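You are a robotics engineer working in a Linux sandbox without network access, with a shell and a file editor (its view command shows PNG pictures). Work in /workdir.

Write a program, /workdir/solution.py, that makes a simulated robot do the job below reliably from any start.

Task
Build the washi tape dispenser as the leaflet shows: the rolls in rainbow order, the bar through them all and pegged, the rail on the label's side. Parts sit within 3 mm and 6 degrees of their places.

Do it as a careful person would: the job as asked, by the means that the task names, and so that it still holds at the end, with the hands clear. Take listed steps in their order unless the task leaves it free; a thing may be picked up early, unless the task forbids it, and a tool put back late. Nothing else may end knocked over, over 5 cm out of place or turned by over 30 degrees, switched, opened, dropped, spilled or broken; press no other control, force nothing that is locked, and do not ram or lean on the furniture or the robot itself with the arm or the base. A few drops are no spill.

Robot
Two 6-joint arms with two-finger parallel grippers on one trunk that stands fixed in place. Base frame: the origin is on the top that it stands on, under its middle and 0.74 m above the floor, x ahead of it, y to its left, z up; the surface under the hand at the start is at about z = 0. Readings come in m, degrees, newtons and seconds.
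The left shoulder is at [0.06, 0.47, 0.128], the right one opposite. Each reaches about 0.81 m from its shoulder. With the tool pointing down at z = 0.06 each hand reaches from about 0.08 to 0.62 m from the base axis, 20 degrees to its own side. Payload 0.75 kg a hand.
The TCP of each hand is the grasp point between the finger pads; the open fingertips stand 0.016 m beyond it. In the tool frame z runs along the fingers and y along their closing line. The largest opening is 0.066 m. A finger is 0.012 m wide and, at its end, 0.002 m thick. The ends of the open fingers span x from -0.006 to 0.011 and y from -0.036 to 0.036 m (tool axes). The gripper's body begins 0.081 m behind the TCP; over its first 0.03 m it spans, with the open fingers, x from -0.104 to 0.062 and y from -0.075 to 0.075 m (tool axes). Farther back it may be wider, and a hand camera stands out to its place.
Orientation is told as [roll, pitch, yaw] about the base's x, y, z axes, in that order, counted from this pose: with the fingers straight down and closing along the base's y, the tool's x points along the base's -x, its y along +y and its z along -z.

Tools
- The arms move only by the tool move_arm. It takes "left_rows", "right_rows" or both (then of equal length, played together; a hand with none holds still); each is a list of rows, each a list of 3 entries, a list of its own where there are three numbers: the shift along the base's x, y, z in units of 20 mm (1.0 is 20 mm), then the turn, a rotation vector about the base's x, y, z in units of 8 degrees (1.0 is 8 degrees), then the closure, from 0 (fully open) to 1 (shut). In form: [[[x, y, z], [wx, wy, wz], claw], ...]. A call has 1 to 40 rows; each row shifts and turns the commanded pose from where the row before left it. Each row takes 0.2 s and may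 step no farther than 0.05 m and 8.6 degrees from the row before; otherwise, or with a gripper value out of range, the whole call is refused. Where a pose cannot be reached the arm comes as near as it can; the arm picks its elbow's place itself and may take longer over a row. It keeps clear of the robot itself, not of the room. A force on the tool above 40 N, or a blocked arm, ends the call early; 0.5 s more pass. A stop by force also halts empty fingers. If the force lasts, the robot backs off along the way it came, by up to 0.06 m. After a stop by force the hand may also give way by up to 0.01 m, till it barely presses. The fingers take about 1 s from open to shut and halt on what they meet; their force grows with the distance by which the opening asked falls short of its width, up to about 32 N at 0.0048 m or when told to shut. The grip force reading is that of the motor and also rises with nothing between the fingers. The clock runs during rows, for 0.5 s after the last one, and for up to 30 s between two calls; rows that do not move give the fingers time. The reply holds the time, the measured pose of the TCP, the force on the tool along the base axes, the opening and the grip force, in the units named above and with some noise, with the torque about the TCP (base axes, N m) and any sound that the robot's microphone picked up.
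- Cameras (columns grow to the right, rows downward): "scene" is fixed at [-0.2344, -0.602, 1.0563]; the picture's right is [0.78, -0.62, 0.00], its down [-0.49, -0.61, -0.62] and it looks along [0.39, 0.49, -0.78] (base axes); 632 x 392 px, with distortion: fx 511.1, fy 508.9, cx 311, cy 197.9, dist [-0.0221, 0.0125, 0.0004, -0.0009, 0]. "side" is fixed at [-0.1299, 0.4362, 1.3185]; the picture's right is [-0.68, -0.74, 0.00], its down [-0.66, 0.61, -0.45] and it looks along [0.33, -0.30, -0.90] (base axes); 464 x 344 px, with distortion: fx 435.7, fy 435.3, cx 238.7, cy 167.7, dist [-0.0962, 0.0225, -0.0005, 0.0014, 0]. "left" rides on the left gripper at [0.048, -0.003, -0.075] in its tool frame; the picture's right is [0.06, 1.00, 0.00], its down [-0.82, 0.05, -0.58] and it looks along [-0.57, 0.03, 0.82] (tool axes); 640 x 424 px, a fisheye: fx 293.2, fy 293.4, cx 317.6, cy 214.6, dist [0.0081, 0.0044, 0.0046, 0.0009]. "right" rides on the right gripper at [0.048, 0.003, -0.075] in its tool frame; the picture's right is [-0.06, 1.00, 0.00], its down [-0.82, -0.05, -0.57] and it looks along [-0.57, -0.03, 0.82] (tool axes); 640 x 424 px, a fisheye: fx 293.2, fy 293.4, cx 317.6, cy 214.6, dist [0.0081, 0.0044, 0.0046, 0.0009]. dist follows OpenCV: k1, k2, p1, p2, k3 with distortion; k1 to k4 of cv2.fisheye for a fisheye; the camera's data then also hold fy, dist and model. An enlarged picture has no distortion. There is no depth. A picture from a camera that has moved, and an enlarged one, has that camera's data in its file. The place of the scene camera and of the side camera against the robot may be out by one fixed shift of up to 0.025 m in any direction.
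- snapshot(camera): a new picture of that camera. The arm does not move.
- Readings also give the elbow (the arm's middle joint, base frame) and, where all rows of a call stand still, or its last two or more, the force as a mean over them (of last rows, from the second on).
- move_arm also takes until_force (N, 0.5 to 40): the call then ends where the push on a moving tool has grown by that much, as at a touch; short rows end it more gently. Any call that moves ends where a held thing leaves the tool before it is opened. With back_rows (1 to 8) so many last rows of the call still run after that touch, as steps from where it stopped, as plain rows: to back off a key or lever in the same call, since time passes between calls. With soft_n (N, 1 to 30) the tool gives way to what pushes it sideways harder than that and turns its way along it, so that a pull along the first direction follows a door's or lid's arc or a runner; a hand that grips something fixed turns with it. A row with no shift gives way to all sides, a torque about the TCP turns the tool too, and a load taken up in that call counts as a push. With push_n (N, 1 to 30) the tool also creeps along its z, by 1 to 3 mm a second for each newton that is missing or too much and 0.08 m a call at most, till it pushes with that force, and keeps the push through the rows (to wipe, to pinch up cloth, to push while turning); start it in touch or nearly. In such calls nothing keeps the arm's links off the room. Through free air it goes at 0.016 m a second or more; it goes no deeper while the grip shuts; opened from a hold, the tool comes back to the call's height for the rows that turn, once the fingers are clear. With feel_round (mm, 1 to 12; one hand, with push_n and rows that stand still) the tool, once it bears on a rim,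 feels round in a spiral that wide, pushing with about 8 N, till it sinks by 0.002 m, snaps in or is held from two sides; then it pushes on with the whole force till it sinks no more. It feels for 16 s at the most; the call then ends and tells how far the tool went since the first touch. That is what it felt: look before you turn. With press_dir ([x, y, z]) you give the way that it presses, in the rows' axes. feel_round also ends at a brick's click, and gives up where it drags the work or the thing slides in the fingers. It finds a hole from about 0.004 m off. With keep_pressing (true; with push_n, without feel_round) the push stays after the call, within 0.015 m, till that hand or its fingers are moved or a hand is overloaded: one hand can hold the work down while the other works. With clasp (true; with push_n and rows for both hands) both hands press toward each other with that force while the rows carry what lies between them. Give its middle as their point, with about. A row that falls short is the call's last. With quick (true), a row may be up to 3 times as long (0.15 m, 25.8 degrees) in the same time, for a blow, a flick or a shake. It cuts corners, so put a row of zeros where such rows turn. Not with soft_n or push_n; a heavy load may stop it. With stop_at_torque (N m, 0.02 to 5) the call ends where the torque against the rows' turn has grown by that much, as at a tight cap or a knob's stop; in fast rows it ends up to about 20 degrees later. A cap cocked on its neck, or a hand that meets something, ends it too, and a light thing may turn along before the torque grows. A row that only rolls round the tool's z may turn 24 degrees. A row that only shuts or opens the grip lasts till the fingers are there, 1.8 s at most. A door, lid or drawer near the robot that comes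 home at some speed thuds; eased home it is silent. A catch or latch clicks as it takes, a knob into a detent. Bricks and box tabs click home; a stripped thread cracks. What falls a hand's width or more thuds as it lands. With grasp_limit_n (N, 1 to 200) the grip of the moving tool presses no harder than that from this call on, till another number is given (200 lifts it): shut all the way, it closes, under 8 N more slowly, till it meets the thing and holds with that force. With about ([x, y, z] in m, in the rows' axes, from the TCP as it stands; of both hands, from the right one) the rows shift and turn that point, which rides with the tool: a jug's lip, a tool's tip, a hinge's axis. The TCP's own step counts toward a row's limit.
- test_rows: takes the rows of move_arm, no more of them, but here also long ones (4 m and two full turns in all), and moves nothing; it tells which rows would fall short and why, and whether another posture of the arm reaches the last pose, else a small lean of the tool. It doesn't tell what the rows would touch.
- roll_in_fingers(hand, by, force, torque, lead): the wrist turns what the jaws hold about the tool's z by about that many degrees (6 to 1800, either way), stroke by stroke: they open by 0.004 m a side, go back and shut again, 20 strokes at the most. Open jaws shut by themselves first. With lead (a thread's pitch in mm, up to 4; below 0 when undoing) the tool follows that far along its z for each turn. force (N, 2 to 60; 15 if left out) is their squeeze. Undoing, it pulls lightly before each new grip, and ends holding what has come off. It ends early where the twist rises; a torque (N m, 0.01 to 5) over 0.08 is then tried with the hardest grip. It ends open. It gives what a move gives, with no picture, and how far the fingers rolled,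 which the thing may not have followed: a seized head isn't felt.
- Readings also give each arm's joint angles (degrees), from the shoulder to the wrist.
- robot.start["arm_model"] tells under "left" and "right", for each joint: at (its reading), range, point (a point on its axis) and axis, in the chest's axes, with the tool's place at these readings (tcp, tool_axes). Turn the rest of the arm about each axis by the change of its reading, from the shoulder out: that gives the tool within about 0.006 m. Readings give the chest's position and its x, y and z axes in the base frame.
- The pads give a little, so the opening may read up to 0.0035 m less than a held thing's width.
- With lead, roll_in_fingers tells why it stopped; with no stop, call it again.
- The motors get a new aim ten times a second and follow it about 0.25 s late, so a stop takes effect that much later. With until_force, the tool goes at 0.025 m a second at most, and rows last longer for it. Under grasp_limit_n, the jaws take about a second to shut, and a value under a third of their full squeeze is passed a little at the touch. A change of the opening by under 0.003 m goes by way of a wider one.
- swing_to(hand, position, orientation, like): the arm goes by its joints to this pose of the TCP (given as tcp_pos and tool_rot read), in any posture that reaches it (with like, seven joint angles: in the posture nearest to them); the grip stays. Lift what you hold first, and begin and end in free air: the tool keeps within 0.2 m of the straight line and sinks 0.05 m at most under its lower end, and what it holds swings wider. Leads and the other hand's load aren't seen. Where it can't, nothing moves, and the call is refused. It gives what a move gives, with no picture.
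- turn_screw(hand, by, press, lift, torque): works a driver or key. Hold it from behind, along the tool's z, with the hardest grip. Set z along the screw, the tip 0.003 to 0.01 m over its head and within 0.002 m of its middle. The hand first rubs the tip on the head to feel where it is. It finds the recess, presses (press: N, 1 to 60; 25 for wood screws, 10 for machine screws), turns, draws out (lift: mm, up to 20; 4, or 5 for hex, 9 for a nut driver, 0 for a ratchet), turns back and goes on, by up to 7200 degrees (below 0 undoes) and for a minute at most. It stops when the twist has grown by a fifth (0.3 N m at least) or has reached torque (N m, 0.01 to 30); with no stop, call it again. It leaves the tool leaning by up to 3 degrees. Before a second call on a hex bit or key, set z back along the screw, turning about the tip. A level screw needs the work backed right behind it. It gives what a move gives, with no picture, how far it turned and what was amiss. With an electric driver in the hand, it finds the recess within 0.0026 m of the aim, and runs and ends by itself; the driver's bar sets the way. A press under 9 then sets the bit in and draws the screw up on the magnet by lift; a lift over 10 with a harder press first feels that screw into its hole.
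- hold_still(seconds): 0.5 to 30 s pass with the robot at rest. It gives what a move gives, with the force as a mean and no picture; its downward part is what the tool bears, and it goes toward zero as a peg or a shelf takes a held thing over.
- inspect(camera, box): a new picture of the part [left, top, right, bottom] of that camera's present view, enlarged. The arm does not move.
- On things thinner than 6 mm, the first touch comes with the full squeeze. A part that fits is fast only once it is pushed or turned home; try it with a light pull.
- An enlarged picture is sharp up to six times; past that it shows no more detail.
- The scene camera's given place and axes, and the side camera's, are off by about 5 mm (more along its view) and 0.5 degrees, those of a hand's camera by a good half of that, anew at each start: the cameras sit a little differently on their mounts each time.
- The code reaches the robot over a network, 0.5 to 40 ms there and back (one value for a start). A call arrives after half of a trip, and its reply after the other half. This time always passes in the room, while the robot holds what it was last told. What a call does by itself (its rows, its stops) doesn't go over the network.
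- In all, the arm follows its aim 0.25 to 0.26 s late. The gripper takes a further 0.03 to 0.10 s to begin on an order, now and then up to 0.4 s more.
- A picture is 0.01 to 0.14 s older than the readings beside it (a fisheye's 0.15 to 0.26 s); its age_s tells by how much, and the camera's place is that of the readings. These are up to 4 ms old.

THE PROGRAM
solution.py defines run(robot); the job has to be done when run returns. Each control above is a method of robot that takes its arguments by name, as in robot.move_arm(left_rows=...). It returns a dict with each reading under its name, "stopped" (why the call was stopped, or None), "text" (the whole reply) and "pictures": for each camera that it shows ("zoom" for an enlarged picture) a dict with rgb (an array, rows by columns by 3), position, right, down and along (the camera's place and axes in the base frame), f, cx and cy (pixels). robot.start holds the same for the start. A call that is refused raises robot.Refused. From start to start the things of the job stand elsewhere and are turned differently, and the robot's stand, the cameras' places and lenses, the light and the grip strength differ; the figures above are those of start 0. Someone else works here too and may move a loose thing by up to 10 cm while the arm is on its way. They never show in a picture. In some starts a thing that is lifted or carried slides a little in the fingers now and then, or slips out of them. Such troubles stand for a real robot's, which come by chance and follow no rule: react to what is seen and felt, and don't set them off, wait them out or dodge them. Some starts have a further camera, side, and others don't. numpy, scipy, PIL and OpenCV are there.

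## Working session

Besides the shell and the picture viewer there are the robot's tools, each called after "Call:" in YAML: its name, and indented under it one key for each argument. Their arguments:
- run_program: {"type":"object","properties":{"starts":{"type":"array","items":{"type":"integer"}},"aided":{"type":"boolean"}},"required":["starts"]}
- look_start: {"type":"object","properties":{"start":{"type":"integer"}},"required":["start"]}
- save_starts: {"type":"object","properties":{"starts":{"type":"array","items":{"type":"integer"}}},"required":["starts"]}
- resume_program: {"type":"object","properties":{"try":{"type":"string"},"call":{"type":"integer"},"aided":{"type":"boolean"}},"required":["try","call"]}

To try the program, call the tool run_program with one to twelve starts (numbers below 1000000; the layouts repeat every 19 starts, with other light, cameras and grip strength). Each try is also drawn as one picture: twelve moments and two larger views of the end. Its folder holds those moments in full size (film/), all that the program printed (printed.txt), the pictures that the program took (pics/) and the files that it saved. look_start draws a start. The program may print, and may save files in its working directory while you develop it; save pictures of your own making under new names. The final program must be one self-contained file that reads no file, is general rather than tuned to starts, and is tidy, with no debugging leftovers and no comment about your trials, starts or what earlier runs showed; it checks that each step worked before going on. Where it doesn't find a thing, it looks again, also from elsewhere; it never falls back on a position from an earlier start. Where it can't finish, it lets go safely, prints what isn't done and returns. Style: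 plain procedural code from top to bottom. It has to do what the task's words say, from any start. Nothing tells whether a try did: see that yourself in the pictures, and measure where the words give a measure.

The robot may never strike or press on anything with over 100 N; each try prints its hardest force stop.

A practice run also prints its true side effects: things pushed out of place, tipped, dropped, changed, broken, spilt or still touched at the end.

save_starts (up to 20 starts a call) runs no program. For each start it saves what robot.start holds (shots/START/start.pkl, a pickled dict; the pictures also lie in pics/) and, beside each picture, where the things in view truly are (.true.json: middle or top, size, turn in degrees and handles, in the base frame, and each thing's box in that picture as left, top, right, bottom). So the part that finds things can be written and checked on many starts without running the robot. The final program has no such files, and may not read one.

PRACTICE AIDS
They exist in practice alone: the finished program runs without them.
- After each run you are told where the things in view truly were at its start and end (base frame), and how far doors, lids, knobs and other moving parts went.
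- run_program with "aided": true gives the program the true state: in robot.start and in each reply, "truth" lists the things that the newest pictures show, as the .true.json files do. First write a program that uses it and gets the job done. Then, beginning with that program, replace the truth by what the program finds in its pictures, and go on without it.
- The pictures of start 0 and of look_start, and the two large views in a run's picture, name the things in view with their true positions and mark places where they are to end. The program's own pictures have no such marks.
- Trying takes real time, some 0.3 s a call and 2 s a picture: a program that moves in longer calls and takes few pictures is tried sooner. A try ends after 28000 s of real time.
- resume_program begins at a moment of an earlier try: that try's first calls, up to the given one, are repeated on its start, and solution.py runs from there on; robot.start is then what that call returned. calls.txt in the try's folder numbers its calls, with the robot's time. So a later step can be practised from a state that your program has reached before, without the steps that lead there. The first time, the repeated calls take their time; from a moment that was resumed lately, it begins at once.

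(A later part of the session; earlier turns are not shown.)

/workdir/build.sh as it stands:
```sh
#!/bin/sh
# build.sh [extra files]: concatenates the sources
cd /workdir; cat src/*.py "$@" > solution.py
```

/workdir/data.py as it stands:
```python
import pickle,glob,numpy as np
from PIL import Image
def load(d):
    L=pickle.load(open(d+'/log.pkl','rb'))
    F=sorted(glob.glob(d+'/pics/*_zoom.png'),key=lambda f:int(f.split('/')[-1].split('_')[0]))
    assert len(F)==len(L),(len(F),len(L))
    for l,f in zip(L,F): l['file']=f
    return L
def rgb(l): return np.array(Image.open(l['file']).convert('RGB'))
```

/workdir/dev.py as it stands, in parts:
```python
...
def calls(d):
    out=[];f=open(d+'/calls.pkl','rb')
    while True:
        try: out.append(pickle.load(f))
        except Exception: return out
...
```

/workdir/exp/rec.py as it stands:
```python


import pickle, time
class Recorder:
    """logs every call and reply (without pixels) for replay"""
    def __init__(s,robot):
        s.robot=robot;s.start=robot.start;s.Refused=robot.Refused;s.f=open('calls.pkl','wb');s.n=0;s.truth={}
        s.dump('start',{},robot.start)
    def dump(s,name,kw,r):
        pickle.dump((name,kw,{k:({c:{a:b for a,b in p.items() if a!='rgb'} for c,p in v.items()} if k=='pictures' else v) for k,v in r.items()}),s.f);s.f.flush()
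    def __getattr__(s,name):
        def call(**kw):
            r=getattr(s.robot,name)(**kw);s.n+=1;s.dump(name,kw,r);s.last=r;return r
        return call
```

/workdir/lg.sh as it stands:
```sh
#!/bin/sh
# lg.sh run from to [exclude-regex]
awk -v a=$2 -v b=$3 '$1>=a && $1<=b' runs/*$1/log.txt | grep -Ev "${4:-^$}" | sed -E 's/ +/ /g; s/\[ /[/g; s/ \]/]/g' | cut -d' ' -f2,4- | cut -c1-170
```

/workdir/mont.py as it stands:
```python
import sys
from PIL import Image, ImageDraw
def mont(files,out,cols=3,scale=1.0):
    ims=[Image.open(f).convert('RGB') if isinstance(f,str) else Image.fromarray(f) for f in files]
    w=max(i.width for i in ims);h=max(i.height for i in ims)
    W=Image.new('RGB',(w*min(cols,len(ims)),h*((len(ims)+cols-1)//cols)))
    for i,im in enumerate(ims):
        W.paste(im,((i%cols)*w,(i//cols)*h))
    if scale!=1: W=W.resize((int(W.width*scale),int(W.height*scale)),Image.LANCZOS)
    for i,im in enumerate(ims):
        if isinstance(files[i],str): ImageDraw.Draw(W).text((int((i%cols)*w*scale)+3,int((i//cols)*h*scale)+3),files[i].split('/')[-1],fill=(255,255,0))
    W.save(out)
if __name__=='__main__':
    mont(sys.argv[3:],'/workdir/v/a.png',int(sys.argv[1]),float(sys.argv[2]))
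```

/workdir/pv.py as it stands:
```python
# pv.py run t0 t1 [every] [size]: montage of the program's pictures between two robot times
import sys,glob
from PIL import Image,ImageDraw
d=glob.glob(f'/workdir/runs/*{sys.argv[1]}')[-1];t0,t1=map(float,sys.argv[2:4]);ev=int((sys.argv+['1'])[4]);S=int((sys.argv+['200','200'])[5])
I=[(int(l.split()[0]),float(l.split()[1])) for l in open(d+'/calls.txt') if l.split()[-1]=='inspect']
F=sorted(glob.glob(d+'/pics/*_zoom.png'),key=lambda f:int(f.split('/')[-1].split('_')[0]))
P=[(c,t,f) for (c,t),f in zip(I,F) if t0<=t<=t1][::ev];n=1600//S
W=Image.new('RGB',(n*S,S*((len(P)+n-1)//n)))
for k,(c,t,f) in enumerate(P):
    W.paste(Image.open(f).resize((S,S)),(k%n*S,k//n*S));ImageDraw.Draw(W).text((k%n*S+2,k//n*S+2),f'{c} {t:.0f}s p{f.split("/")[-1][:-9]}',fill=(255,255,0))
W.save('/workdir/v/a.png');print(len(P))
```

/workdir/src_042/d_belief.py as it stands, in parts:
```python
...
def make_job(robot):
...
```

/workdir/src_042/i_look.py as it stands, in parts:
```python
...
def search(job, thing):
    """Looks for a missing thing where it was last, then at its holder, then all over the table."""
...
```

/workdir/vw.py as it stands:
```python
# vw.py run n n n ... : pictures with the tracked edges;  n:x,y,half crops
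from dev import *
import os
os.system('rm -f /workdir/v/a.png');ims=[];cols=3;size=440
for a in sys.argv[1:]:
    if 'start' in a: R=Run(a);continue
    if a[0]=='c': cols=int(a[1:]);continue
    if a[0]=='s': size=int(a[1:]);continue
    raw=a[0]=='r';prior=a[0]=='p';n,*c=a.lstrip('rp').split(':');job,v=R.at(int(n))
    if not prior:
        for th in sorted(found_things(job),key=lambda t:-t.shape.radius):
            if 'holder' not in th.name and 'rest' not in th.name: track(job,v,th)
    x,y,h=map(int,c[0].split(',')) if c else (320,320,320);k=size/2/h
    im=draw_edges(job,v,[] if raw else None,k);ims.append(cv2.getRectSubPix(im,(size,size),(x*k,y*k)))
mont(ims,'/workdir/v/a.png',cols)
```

View /workdir/v/a.png

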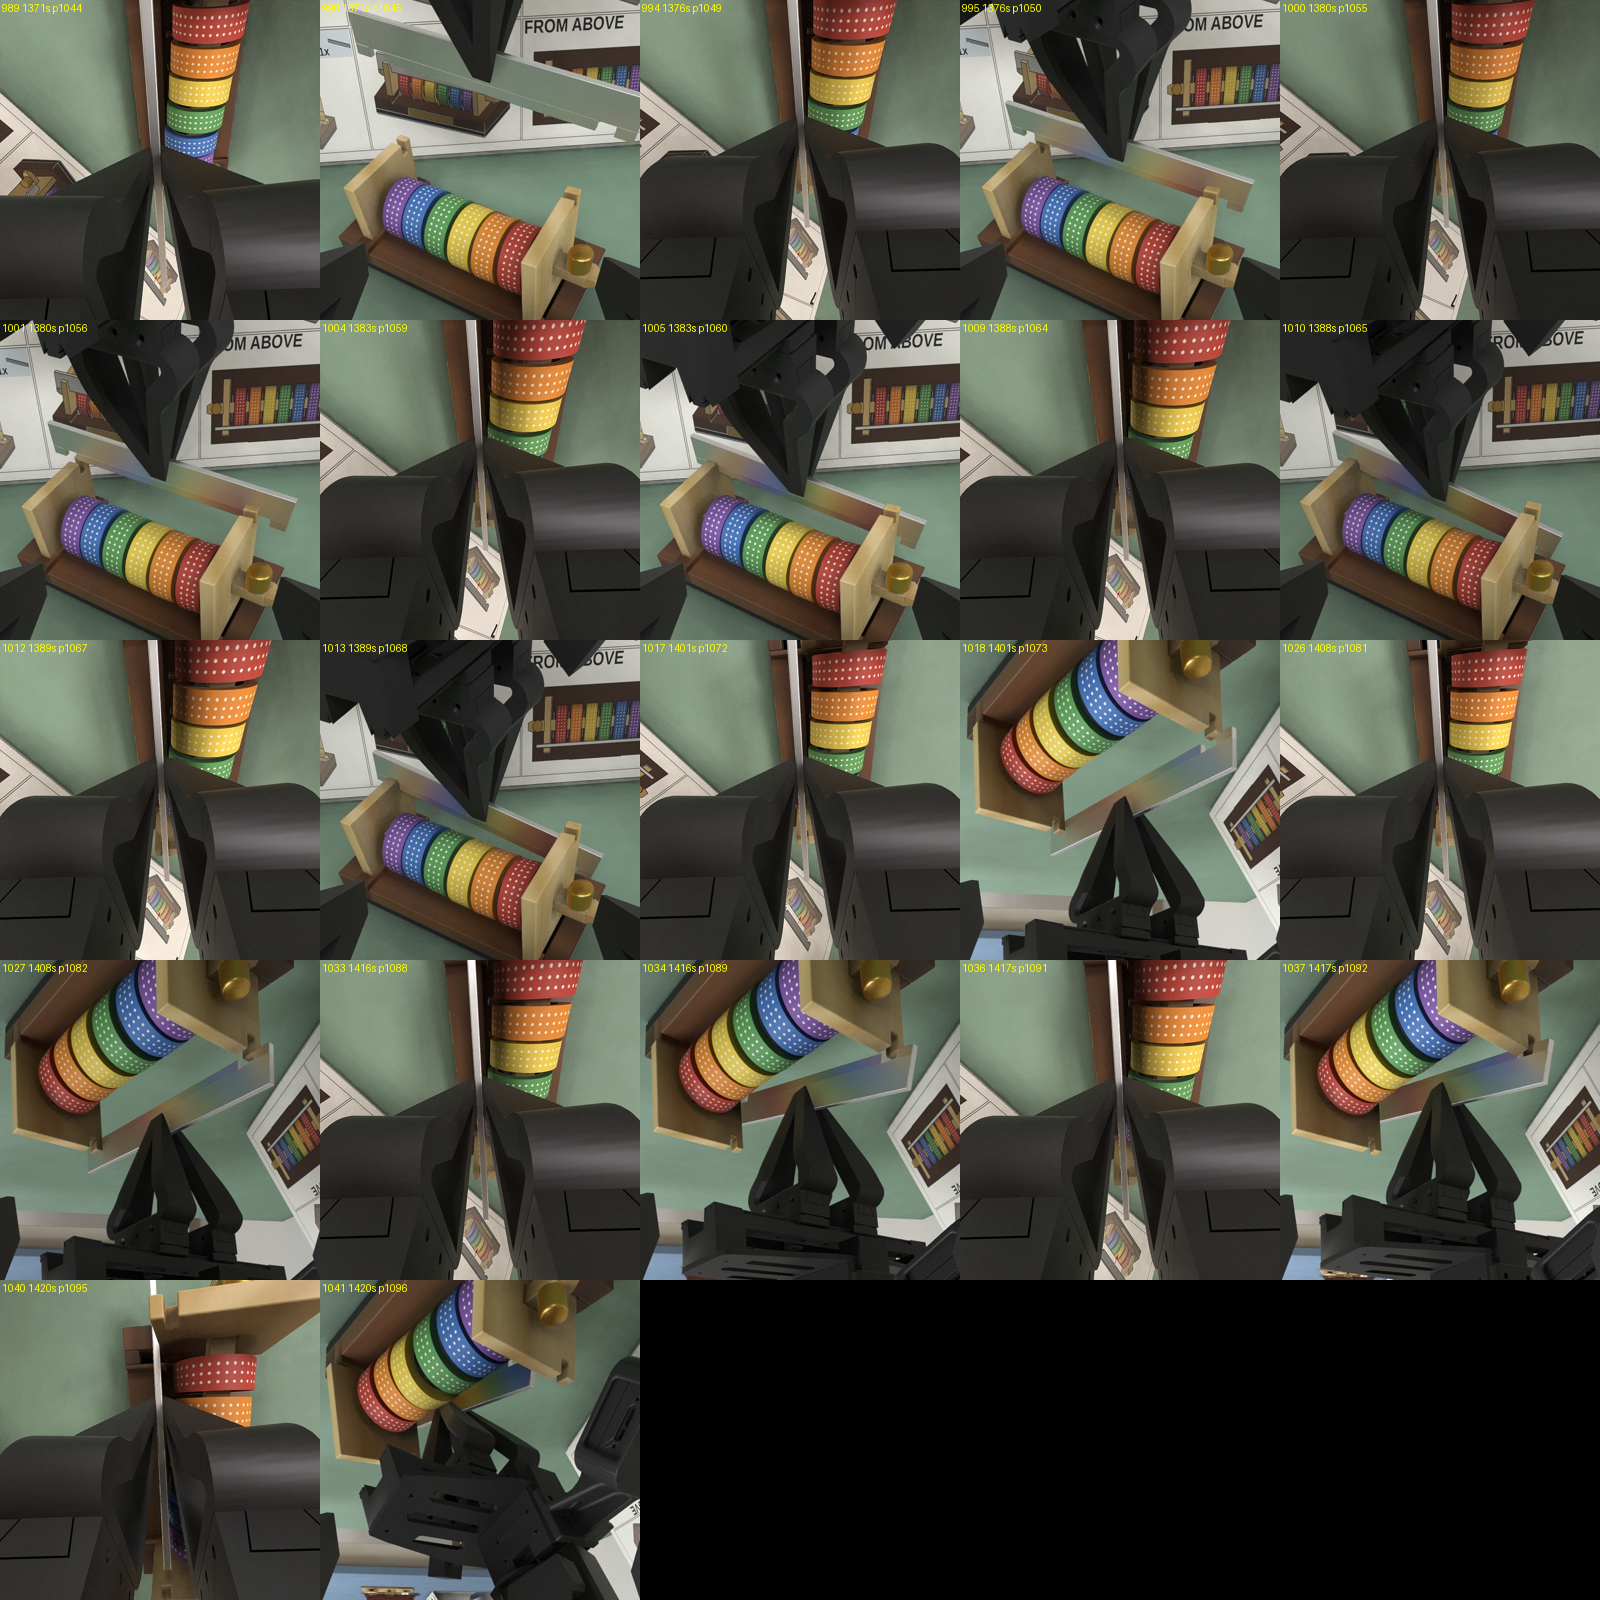

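```bash
cd /workdir && ./build.sh exp/rec.py exp/dbg.py && ./py pv.py 043_start304 1310 1369 1 266
```

```text
13
```

Call:
run_program:
  starts: [304,313]
  aided: true

```text
start 304: the program ran to its end; ended at 1774 s after 1225 calls; force stops 0; side effects: none; picture: runs/044_start304/film.png
truly, at the start (base frame, m): dispenser base middle [0.404, -0.126, 0.015], turned 51.0 degrees; dotted tape roll middle [0.163, 0.112, 0.029], turned 154.0 degrees; dotted tape roll middle [0.228, 0.248, 0.029], turned 154.0 degrees; dotted tape roll middle [0.119, 0.022, 0.029], turned 154.0 degrees; dotted tape roll middle [0.184, 0.157, 0.029], turned 154.0 degrees; dotted tape roll middle [0.141, 0.067, 0.029], turned 154.0 degrees; dotted tape roll middle [0.206, 0.203, 0.029], turned 154.0 degrees; end cheek middle [0.386, 0.324, 0.035], turned -87.0 degrees; lock peg middle [0.612, 0.285, 0.006], turned -123.0 degrees; end cheek middle [0.389, 0.269, 0.035], turned -87.0 degrees; lock peg middle [0.4, 0.477, 0.006], turned -46.0 degrees; spindle bar middle [0.128, -0.146, 0.018], turned -94.0 degrees; notched rail middle [0.179, -0.149, 0.016], turned -94.0 degrees; parts holder middle [0.39, 0.249, 0.011], turned -87.0 degrees; bar rest middle [0.153, -0.148, 0.007], turned -94.0 degrees; roll holder middle [0.173, 0.135, 0.007], turned -116.0 degrees
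truly, at the end (base frame, m): dispenser base middle [0.38, -0.215, 0.015], turned 60.0 degrees; dotted tape roll middle [0.231, -0.428, 0.021], turned -109.0 degrees; dotted tape roll middle [0.248, -0.435, 0.021], turned -111.0 degrees; dotted tape roll middle [0.264, -0.441, 0.021], turned -110.0 degrees; dotted tape roll middle [0.28, -0.447, 0.021], turned -113.0 degrees; dotted tape roll middle [0.297, -0.456, 0.021], turned 70.0 degrees; dotted tape roll middle [0.312, -0.459, 0.021], turned -110.0 degrees; end cheek middle [0.219, -0.426, 0.029], turned -18.0 degrees; lock peg middle [0.207, -0.421, 0.033], turned 145.0 degrees; end cheek middle [0.326, -0.465, 0.029], turned -15.0 degrees; lock peg middle [0.419, -0.144, 0.038], turned 74.0 degrees; spindle bar middle [0.281, -0.449, 0.03], turned 160.0 degrees; notched rail middle [0.179, -0.149, 0.016], turned -94.0 degrees; parts holder middle [0.39, 0.249, 0.011], turned -87.0 degrees; bar rest middle [0.153, -0.148, 0.007], turned -94.0 degrees; roll holder middle [0.174, 0.135, 0.007], turned -116.0 degrees
the base is not where it was
stopped in row 3 (left hand): the held thing left the tool
the base is not where it was
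the base is not where it was
no hand gets the second peg in
the base is not where it was
the base is not where it was
the base is not where it was
the base is not where it was
the base is not where it was
the base is not where it was
the base is not where it was
the base is not where it was
Not in place: rail

start 313: the program ran to its end; ended at 1140 s after 879 calls; force stops 0; side effects: none; picture: runs/044_start313/film.png
truly, at the start (base frame, m): dispenser base middle [0.433, -0.29, 0.015], turned -106.0 degrees; dotted tape roll middle [0.246, 0.065, 0.029], turned 179.0 degrees; dotted tape roll middle [0.249, 0.215, 0.029], turned 179.0 degrees; dotted tape roll middle [0.244, -0.035, 0.029], turned 179.0 degrees; dotted tape roll middle [0.247, 0.115, 0.029], turned 179.0 degrees; dotted tape roll middle [0.245, 0.015, 0.029], turned 179.0 degrees; dotted tape roll middle [0.248, 0.165, 0.029], turned 179.0 degrees; end cheek middle [0.356, 0.177, 0.035], turned -95.0 degrees; lock peg middle [0.113, 0.003, 0.006], turned 98.0 degrees; end cheek middle [0.351, 0.122, 0.035], turned -95.0 degrees; lock peg middle [0.318, -0.237, 0.006], turned -156.0 degrees; spindle bar middle [0.172, -0.261, 0.018], turned -115.0 degrees; notched rail middle [0.218, -0.283, 0.016], turned -115.0 degrees; parts holder middle [0.35, 0.102, 0.011], turned -95.0 degrees; roll holder middle [0.245, 0.09, 0.007], turned -91.0 degrees; bar rest middle [0.195, -0.272, 0.007], turned -115.0 degrees
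truly, at the end (base frame, m): dispenser base middle [0.435, -0.287, 0.015], turned -103.0 degrees; dotted tape roll middle [0.447, -0.241, 0.033], turned 167.0 degrees; dotted tape roll middle [0.442, -0.259, 0.033], turned -13.0 degrees; dotted tape roll middle [0.438, -0.278, 0.033], turned -13.0 degrees; dotted tape roll middle [0.433, -0.297, 0.033], turned 167.0 degrees; dotted tape roll middle [0.429, -0.315, 0.033], turned -13.0 degrees; dotted tape roll middle [0.423, -0.334, 0.033], turned -14.0 degrees; end cheek middle [0.421, -0.352, 0.037], turned -103.0 degrees; lock peg middle [0.419, -0.364, 0.041], turned 89.0 degrees; end cheek middle [0.451, -0.223, 0.037], turned -103.0 degrees; lock peg middle [0.453, -0.211, 0.041], turned -1.0 degrees; spindle bar middle [0.436, -0.287, 0.038], turned -103.0 degrees; notched rail middle [0.414, -0.282, 0.063], turned 77.0 degrees; bar rest middle [0.195, -0.272, 0.007], turned -116.0 degrees; parts holder middle [0.35, 0.103, 0.011], turned -95.0 degrees; roll holder middle [0.246, 0.089, 0.007], turned -91.0 degrees
The dispenser is built.
```

View /workdir/v/a.png

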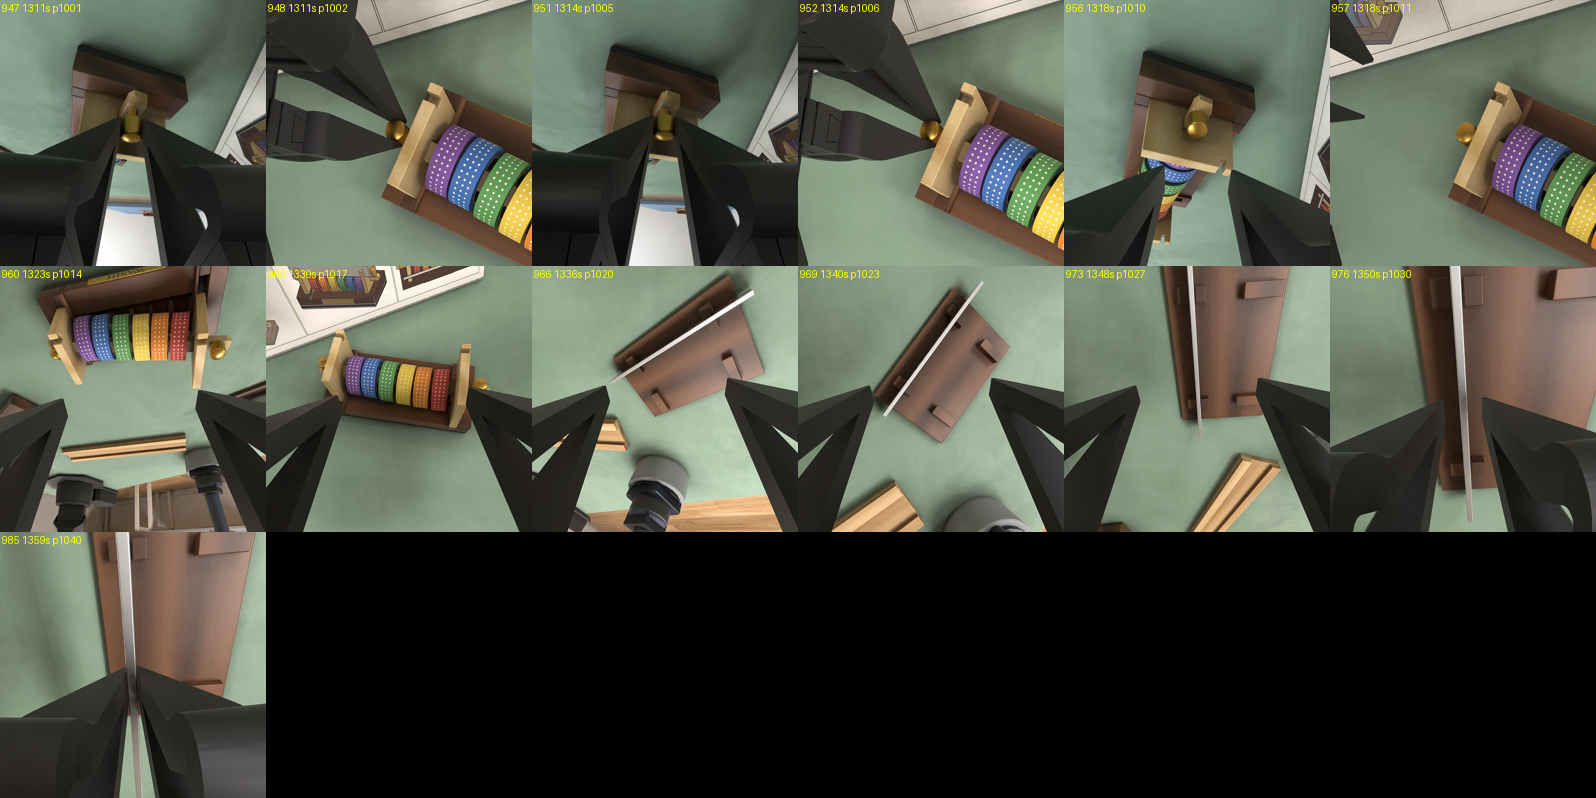

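```bash
cd /workdir && n=$(grep -n "mount second peg" runs/044_start304/log.txt | head -1 | cut -d: -f1); tail -n +$n runs/044_start304/log.txt | grep -v " see \| slide \|grip_values\|first_grip\|settle" | cut -c1-140 | head -75
```

```text
 684   954 mount second peg
 691   972  take_hold left second peg pad[3.  0.  8.3] z[-0.9  0.  -0.5] y[ 0. -1. -0.] q[-13.8  13.5 128.   47.   31.3  73.8]
 701   987  take_hold -> width 11.6 
 704   990  check_hold -> w11.6 off[-0.6  0.1  1.4 -0.2  2.  -0.2] 
 704   990  fit_in left pad[4.4 1.2 8.4] z[-0.9 -0.2 -0.5] y[ 0.3 -1.   0. ] q[-45.2  75.4  24.1 -67.8  56.3  79.5]
 706   999   post_watcher -> [-33.9 -61.5 184.4] 
 709  1000   watch -> [-3.8  2.2 75.8 -1.6  4.4 -0. ] 
 717  1008   pass_gate 14
 721  1011    watch -> [-0.1  0.9 15.9 -0.2 -0.  -0. ] 
 734  1022    watch -> [-1.1 -2.1 20.6  0.6  0.5  0. ] 
 740  1026    watch -> [ 0.1 -1.  20.1  1.3 -0.5  0. ] 
 752  1036    watch -> [-0.  -0.2 14.5  0.   2.   0. ] 
 766  1048     watch -> [-0.3  0.4  4.3 -1.   6.1 -0. ] 
 766  1048    gives_way -> True 9 5.0 [0. 0. 0.] 
 767  1050      SETBACK stopped in row 3 (left hand): the held thing left the tool
 773  1062 mount second peg
 773  1062  search second peg
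 779  1071   find -> second peg [ 414.9 -143.1   52. ] z[ 0.1  0.  -1. ] 
 791  1091  find -> second peg [ 414.8 -144.2   41.1] z[-0.1  0.1  1. ] 
 792  1098  take_hold right second peg pad[0.9 0.  9.9] z[-0.3  0.  -1. ] y[0. 1. 0.] q[ 48.9  54.7  47.1 -14.8  94.2 -15.9]
 803  1110  take_hold -> width 11.6 
 806  1113  check_hold -> w11.6 off[ 0.6 -0.  -0.1  0.5 -2.2  0. ] 
 806  1113  fit_in right pad[1.4 0.4 9.6] z[-0.3 -0.1 -1. ] y[-0.3  1.   0. ] q[ 47.4  54.1  47.3 -11.2  92.9 -25.9]
 808  1120   post_watcher -> [325.3 120.9 159.2] 
 811  1121    SETBACK the base is not where it was
 816  1131 mount second peg
 816  1131  search base
 822  1140   find -> base [ 376.5 -211.8   -0. ] z[-0.  0.  1.] 
 830  1152  check_hold -> w11.6 off[ 1.  -0.3  0.1 -3.6 -3.6 14.4] 
 830  1152  fit_in right pad[1.7 0.5 9.6] z[-0.3 -0.1 -0.9] y[-0.3  1.   0. ] q[ 47.7  55.5  45.2 -11.4  94.9 -25.9]
 833  1169   post_watcher -> [-36.9 216.2 108.1] 
 836  1170    SETBACK the base is not where it was
 841  1184 mount second peg
 841  1184  search base
 847  1192   find -> base [ 376.4 -211.6   -0. ] z[-0.  0.  1.] 
 855  1204  check_hold -> w11.6 off[ 1.2 -0.3  0.1 -4.  -5.9 14.3] 
 859  1215  check_hold -> w11.6 off[ 1.2 -0.3  0.1 -3.9 -6.2 14.3] 
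 859  1215  take_hold left second peg pad[  0.    2.2 -10.2] z[-0.  -0.9  0.5] y[-1.  0.  0.] q[-40.1  18.5 106.1 -72.7  36.3 -95.3]
 869  1228  take_hold -> width 3.5 
 873  1232  check_hold -> w3.5 off[-0.7  0.1  1.5 -0.5  2.2 -0.2] 
 877  1238  check_hold -> w3.5 off[-1.1  0.1  2.4 -0.8  2.8 -0.4] 
 877  1238  take_hold right second peg pad[0.  0.9 9.9] z[-0.  -0.3 -1. ] y[-1.  0.  0.] q[ 45.6  54.1  55.7  64.7  70.7 -74.3]
 887  1251  take_hold -> width 11.3 
 891  1255  check_hold -> w11.3 off[-0.8 -0.   0.7  1.1 -3.3  0.1] 
 895  1264  check_hold -> w11.3 off[-0.6  0.   0.9  1.8 -6.2  0.2] 
 895  1264  take_hold left second peg pad[ -1.9   1.1 -10.2] z[ 0.8 -0.4  0.5] y[-0.5 -0.9  0. ] q[ -39.4   19.5  104.2  -68.4   39.  -101.4
 904  1276  take_hold -> width 3.5 
 908  1280  check_hold -> w3.5 off[-1.6  0.1  0.3 -0.3  1.9 -0.2] 
 912  1286  check_hold -> w3.5 off[-1.7  0.1  0.8 -0.6  2.2 -0.2] 
 912  1286  take_hold right second peg pad[-0.8  0.5  9.9] z[ 0.2 -0.1 -1. ] y[-0.5 -0.9  0. ] q[ 45.8  54.3  55.3  65.1  70.7 -74.3]
 922  1299  take_hold -> width 11.6 
 926  1303  check_hold -> w11.6 off[-0.6 -0.  -0.7  0.6 -2.5  0.1] 
 930  1312  check_hold -> w11.6 off[-0.5 -0.  -0.5  2.1 -4.9  0.2] 
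 930  1312  take_hold left second peg pad[ -1.5  -1.5 -10.2] z[0.6 0.6 0.5] y[ 0.7 -0.7  0. ] q[-38.9  19.4 106.9 -77.4  37.4 -91.2]
 939  1324  take_hold -> width 3.3 
 943  1328  check_hold -> w3.3 off[-0.8  0.1  2.6 -1.   4.3  0.1] 
 947  1335  check_hold -> w3.5 off[-1.1  0.1  3.1 -1.1  4.9 -0.2] 
 947  1335  take_hold right second peg pad[-0.6 -0.6  9.9] z[ 0.2  0.2 -1. ] y[ 0.7 -0.7  0. ] q[ 35.9  27.1  95.2  62.   58.8 -75.9]
 957  1347  take_hold -> width 11.6 
 961  1351  check_hold -> w11.6 off[-0.8  0.  -1.2  0.2 -7.9  0. ] 
 965  1359  check_hold -> w11.6 off[-0.7  0.  -1.4  0.1 -7.9  0. ] 
 965  1359  take_hold left second peg pad[ -1.2  -1.2 -10.8] z[0.5 0.5 0.7] y[ 0.7 -0.7  0. ] q[ -40.3   17.5  106.4  -71.7   36.2 -119. ]
 975  1372  take_hold -> width 3.5 
 979  1376  check_hold -> w3.5 off[ 0.1 -0.1  0.8 -0.8  0.2  0.1] 
 983  1384  check_hold -> w3.5 off[-0.1 -0.   1.3 -1.   0.4 -0.1] 
 983  1384  take_hold right second peg pad[-0.6 -0.6  9.9] z[ 0.2  0.2 -1. ] y[ 0.7 -0.7  0. ] q[ 41.8  16.8 110.1  76.3  34.1 -74.4]
 994  1397  take_hold -> width 11.6 
 996  1400  SETBACK no hand gets the second peg in
1002  1413 mount second peg
1004  1414  check_hold -> w11.6 off[ 0.2 -0.   0.2  0.   0.3  0. ] 
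1004  1414  fit_in right pad[ 1.1  0.  10. ] z[-0.3  0.  -1. ] y[-0.  1.  0.] q[ 45.7  53.3  48.4  -7.1  91.4 -12.9]
1006  1423   post_watcher -> [138.1 237.5 131.9] 
1009  1424   watch -> [ 0.9  2.3 72.2  1.4  2.5  0. ] 
1014  1430   pass_gate 14
1018  1432    watch -> [ 1.6  3.5 18.3  0.7 -0.8 -0. ] 
```

```bash
cd /workdir && ./lg.sh 044_start304 766 806 'roll|holder|rest|slide|settle' | cut -c1-150 | head -40; ./py vw.py 044_start304 765 766 782 785 788 791 795 806 c4 s330; ./py - <<'E'
from dev import *
C=calls('runs/044_start304')
for i in (752,760,761,762,763,764,767,768,769,772,783,790,803,804):
    n,kw,r=C[i];T=r.get('truth') or []
    print(i,n[:4],[(t['name'][-4:],(np.array(t['centre'])*1000).round(1).tolist()) for t in T if t['name'][-3:] in('peg','bar','eek')])
E
```

```text
766 see base l765:s0.79 c0.66 L254 d0.9/0.3 r766:s0.74 c0.53 L263 d0.6/0.4
766 see second peg l765:s0.83 c0.72 L31 d2.2/6.3
766 see second peg r766:s0.93 c0.81 L31 d1.4/0.6
766 watch -> [-0.3 0.4 4.3 -1. 6.1 -0.] 
766 gives_way -> True 9 5.0 [0. 0. 0.] 
767 SETBACK stopped in row 3 (left hand): the held thing left the tool
773 mount second peg
773 search second peg
779 see base r776:s0.80 c0.76 L488 d2.2/0.7 r779:s0.78 c0.54 L317 d1.0/0.2
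779 see rail r776:- r779:s0.93 c0.99 L76 d1.2/0.3
779 find -> second peg [414.9 -143.1 52.] z[0.1 0. -1.] 
782 see second peg r782:s0.60 c0.75 L40 d0.9/5.4
785 see second peg r785:s0.71 c0.79 L37 d3.7/10.7
788 see second peg r788:s0.25 c0.15 L31 d2.2/4.8
791 see second peg l791:s0.47 c0.50 L54 d2.9/7.4
791 find -> second peg [414.8 -144.2 41.1] z[-0.1 0.1 1.] 
791 see second peg r782:s0.74 c0.74 L31 d0.1/1.8 r785:s0.88 c0.78 L26 d0.2/0.6 r788:- l791:s0.92 c0.78 L32 d0.6/1.4
791 grip_values -> [6.7 1.4 7.5 12.8 17.8 12.5] 
791 first_grip -> 
792 take_hold right second peg pad[0.9 0. 9.9] z[-0.3 0. -1.] y[0. 1. 0.] q[48.9 54.7 47.1 -14.8 94.2 -15.9]
795 see second peg r795:s0.90 c0.86 L40 d0.3/0.0
795 see base r795:s0.91 c0.83 L267 d0.8/0.5
795 see bar r795:-
795 see second cheek r795:s0.92 c0.91 L108 d1.8/1.8
798 see second peg r798:s0.90 c0.93 L29 d0.6/0.2
803 take_hold -> width 11.6 
806 see second peg r806:s0.88 c0.75 L28 d0.2/1.7
806 check_hold -> w11.6 off[0.6 -0. -0.1 0.5 -2.2 0.] 
806 fit_in right pad[1.4 0.4 9.6] z[-0.3 -0.1 -1.] y[-0.3 1. 0.] q[47.4 54.1 47.3 -11.2 92.9 -25.9]
752 insp [('heek', [347.0, -273.0, 37.0]), (' peg', [342.0, -283.0, 41.0]), ('heek', [412.0, -157.0, 37.0]), (' peg', [419.0, -144.0, 56.0]), (' bar', [381.0, -213.0, 37.0])]
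760 move [('heek', [347.0, -273.0, 37.0]), (' peg', [342.0, -283.0, 41.0]), ('heek', [412.0, -157.0, 37.0]), (' peg', [419.0, -144.0, 52.0]), (' bar', [380.0, -213.0, 38.0])]
761 move [('heek', [347.0, -273.0, 37.0]), (' peg', [342.0, -283.0, 41.0]), ('heek', [412.0, -157.0, 37.0]), (' peg', [418.0, -143.0, 53.0]), (' bar', [380.0, -213.0, 38.0])]
762 move [('heek', [347.0, -273.0, 37.0]), (' peg', [342.0, -283.0, 41.0]), ('heek', [412.0, -157.0, 37.0]), (' peg', [419.0, -144.0, 61.0]), (' bar', [380.0, -213.0, 38.0])]
763 move [('heek', [347.0, -273.0, 37.0]), (' peg', [342.0, -283.0, 41.0]), ('heek', [412.0, -157.0, 37.0]), (' peg', [418.0, -143.0, 46.0]), (' bar', [380.0, -213.0, 38.0])]
764 hold [('heek', [347.0, -273.0, 37.0]), (' peg', [342.0, -283.0, 41.0]), ('heek', [412.0, -157.0, 37.0]), (' peg', [418.0, -144.0, 46.0]), (' bar', [380.0, -213.0, 38.0])]
767 move [('heek', [345.0, -270.0, 44.0]), (' peg', [335.0, -283.0, 50.0]), ('heek', [413.0, -157.0, 37.0]), (' peg', [418.0, -147.0, 41.0]), (' bar', [377.0, -216.0, 42.0])]
768 move [('heek', [345.0, -270.0, 44.0]), (' peg', [335.0, -282.0, 50.0]), ('heek', [413.0, -157.0, 37.0]), (' peg', [418.0, -147.0, 41.0]), (' bar', [377.0, -215.0, 42.0])]
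769 move [('heek', [345.0, -270.0, 44.0]), (' peg', [335.0, -282.0, 50.0]), ('heek', [413.0, -157.0, 37.0]), (' peg', [418.0, -147.0, 41.0]), (' bar', [377.0, -215.0, 42.0])]
772 move [('heek', [345.0, -270.0, 44.0]), (' peg', [335.0, -282.0, 50.0]), ('heek', [413.0, -157.0, 37.0]), (' peg', [418.0, -147.0, 41.0]), (' bar', [377.0, -215.0, 42.0])]
783 move [('heek', [345.0, -270.0, 44.0]), (' peg', [335.0, -282.0, 50.0]), ('heek', [413.0, -157.0, 37.0]), (' peg', [418.0, -147.0, 41.0]), (' bar', [377.0, -215.0, 42.0])]
790 hold [('heek', [345.0, -270.0, 44.0]), (' peg', [335.0, -282.0, 50.0]), ('heek', [413.0, -157.0, 37.0]), (' peg', [418.0, -147.0, 41.0]), (' bar', [377.0, -215.0, 42.0])]
803 move [('heek', [344.0, -270.0, 44.0]), (' peg', [334.0, -283.0, 49.0]), ('heek', [411.0, -157.0, 39.0]), (' peg', [417.0, -147.0, 44.0]), (' bar', [376.0, -216.0, 43.0])]
804 move [('heek', [351.0, -270.0, 70.0]), (' peg', [342.0, -283.0, 72.0]), ('heek', [414.0, -157.0, 98.0]), (' peg', [418.0, -147.0, 108.0]), (' bar', [381.0, -215.0, 86.0])]
```

View /workdir/v/a.png

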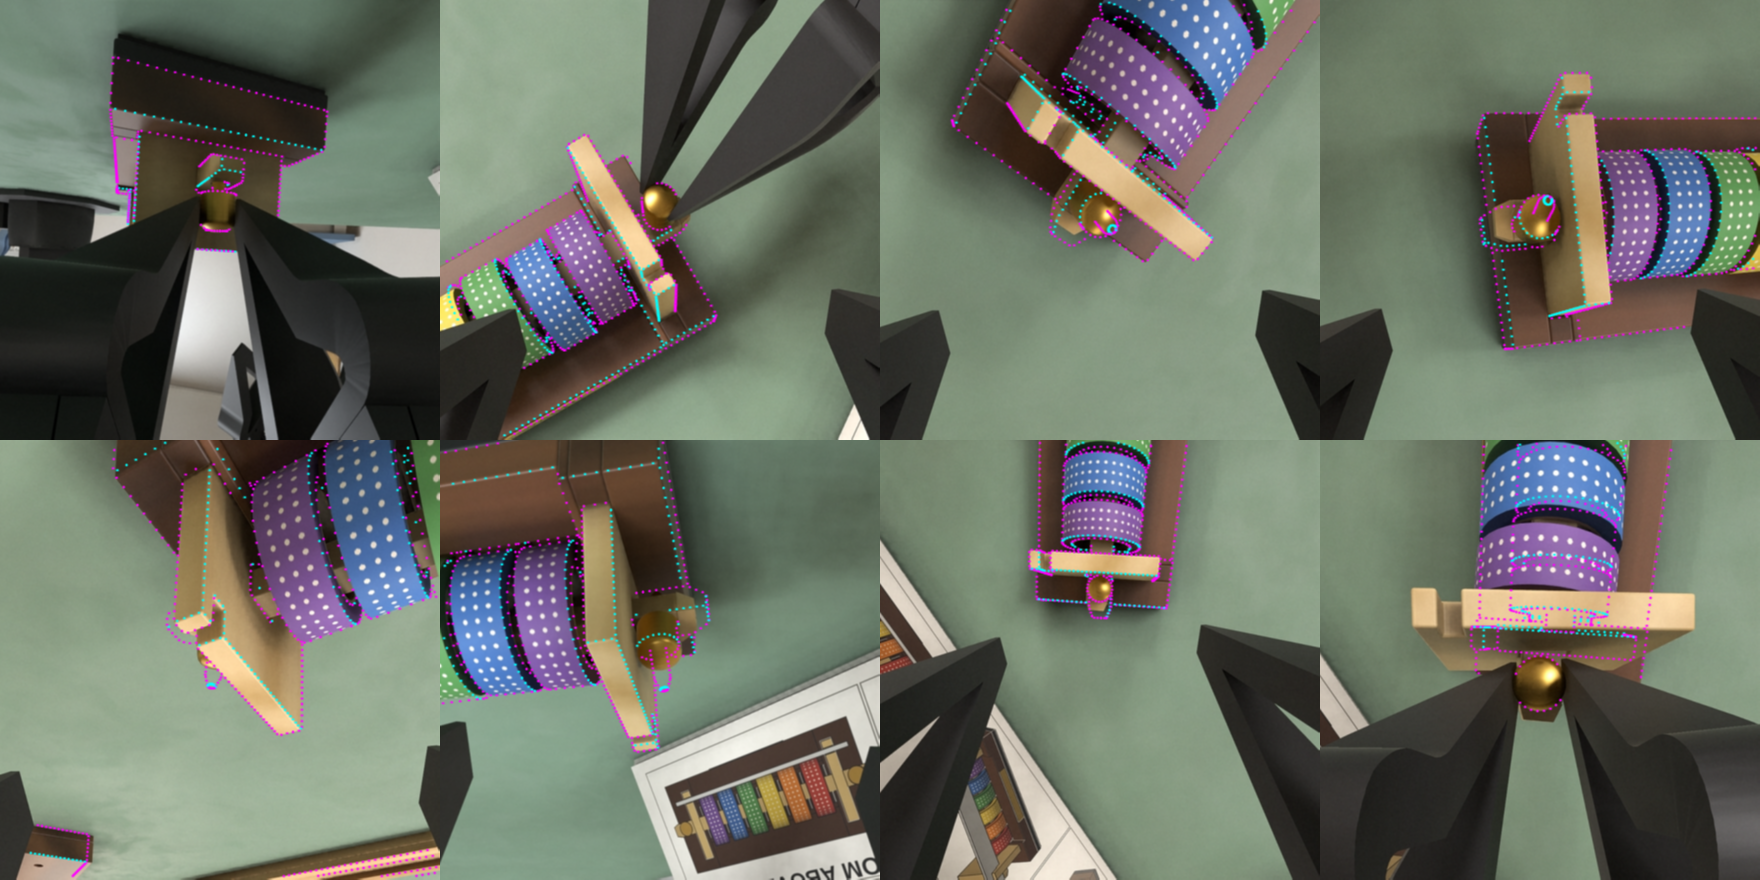

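```bash
cd /workdir && cat > t_pegs.py <<'E'
from dev import *
import re
rows=[]
for f in sorted(glob.glob('runs/0[234]*/log.txt')):
    if int(f[5:8])<24: continue
    L=open(f).read().split('\n');C=None
    for i,l in enumerate(L):
        m=re.match(r'\s*(\d+)\s+\d+\s+mount (.*)',l)
        if m: cur=m.group(2).strip()
        m=re.search(r'^\s*(\d+).*fit_in (\w+) pad\[(.*?)\] z\[(.*?)\] y\[(.*?)\] q\[(.*?)\]',l)
        if m and 'peg' in cur:
            C=C or calls(f[:-8]);n0=int(m.group(1));z=np.array(m.group(4).split(),float);q=np.array(m.group(6).split(),float)
            j=next((j for j in range(i+1,len(L)) if re.search(r'mount |look_over|fit_in |take_hold',L[j]) and '->' not in L[j]),len(L)-2);n1=int(L[j].split()[0])
            fails=sum('gives_way -> False' in x for x in L[i:j]);sb=sum('SETBACK' in x for x in L[i:j])
            T=[c[2].get('truth') or [] for c in C[n0:n1]]
            zs=[t['centre'][2]*1000 for tt in T for t in tt if 'cheek' in t['name']]
            d=[(np.array(b['centre'])-a['centre'])[:2]*1000 for tt in T for a in tt if 'base' in a['name'] for b in tt if 'spindle' in b['name']]
            r=C[min(n0+12,len(C)-1)][2];r=[c[2] for c in C[:n0+12] if c[0]!='inspect'][-1];s=m.group(2)
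            reach=np.linalg.norm(np.array(r[s+'_tcp_pos'][:2])*1000-make_job(Record(start=C[0][2])).arms[s=='right'].shoulder[:2]) if 'arm_model' in C[0][2] else 0
            rows.append((f[5:-8],np.degrees(np.arccos(-z[2]/np.linalg.norm(z))),reach,q[2],fails,sb,n1-n0,max(zs or [0]),np.linalg.norm(d[-1]-d[0]) if d else 0))
A=np.array([r[1:] for r in rows]);print(len(A))
for name,col,edges in (('lean',0,(0,22,38,52,90)),('reach',1,(0,400,500,560,620,800))):
    for a,b in zip(edges,edges[1:]):
        k=(A[:,col]>=a)&(A[:,col]<b)
        if k.any(): print(name,a,b,'n',k.sum(),'fails %.2f setb %.2f calls %.0f lifted %d barshift %.1f'%(A[k,3].mean(),A[k,4].mean(),A[k,5].mean(),(A[k,6]>38.5).sum(),A[k,7].mean()))
for r in rows:
    if r[7]>38.5 or r[4]>1 or r[5]: print(r[0],np.round(r[1:],0))
E
./py t_pegs.py; python3 ed.py draw_to_seat slacks_of
```

```text
102
lean 0 22 n 60 fails 0.12 setb 0.08 calls 48 lifted 6 barshift 5.9
lean 22 38 n 15 fails 0.07 setb 0.20 calls 52 lifted 5 barshift 0.9
lean 38 52 n 7 fails 0.29 setb 0.00 calls 55 lifted 2 barshift 1.2
lean 52 90 n 20 fails 0.10 setb 0.10 calls 46 lifted 2 barshift 0.9
reach 0 400 n 40 fails 0.12 setb 0.17 calls 46 lifted 10 barshift 8.6
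reach 400 500 n 46 fails 0.07 setb 0.02 calls 47 lifted 2 barshift 0.7
reach 500 560 n 5 fails 0.60 setb 0.20 calls 74 lifted 2 barshift 1.1
reach 560 620 n 7 fails 0.14 setb 0.00 calls 50 lifted 0 barshift 0.4
reach 620 800 n 4 fails 0.00 setb 0.25 calls 50 lifted 1 barshift 1.6
024_start58 [ 29. 515.  90.   1.   1. 121.  42.   1.]
024_start59 [ 45. 407. 121.   0.   0.  57.  44.   2.]
024_start59 [ 29. 203. 110.   0.   1.  10.  53.   0.]
024_start59 [ 29. 395. 113.   0.   1.  17.  53.   0.]
024_start59 [ 61. 392. 130.   0.   1.  26.  53.   1.]
024_start59 [ 17. 395. 107.   3.   1. 172.  54.   1.]
024_start59 [ 17. 397. 104.   0.   1.  23.  53.   8.]
024_start59 [ 29. 391. 114.   0.   0.  88.  53.   3.]
024_start59 [  0. 392.  92.   0.   0.  49.  53.   1.]
024_start59 [  0. 392.  96.   0.   0.  56.  53.   1.]
024_start59 [ 25. 384. 108.   0.   0.  46.  53.   1.]
024_start60 [ 45. 513.  66.   2.   0. 119.  41.   1.]
031_start112 [ 17. 461.  57.   1.   0.  71.  40.   1.]
037_start244 [ 17. 410. 101.   1.   1.  88.  37.   0.]
044_start304 [ 62. 703.  24.   0.   1.  69.  44.   4.]
044_start304 [ 18. 200.  47.   0.   1.  10. 177. 303.]
044_start304 [ 19. 199.  45.   0.   1.  11.  29.   0.]
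def draw_to_seat(job, thing):
    """Keeps the belief in a seated part within the play of its seat."""
    information = 0.1 * np.linalg.inv(thing.play)
    absorb(job, relative(job, thing, thing.parent)[1],
           Record(information=information, pull=information @ step_of(inverse(thing.T) @ thing.seat)))

def slacks_of(job, thing):
    """How far a thing may have shifted unseen: as a rule, and at the worst."""
    for arm in job.arms:
        if thing.parent is arm.tool:
            return [grip_doubt(arm, thing, (0.4, 0.05, 0.4), (0.3, 0.8, 0.2)),
                    grip_doubt(arm, thing, (4, 0.3, 4), (2, 9, 2))]
    if thing.seated:
        return [0.1 * thing.play, thing.play]
    swing = np.degrees(4 / thing.shape.radius)
    if thing.parent is not None:
        return [spread(0.3, 0.1 * swing), spread(3, swing)]
    return [level_doubt(thing, (0.2, 0.2, 0.02), (0.02, 0.02, 0.12)),
            spread(5, swing) if thing.astray else level_doubt(thing, (5, 5, 0.1), (0.1, 0.1, swing))]
```

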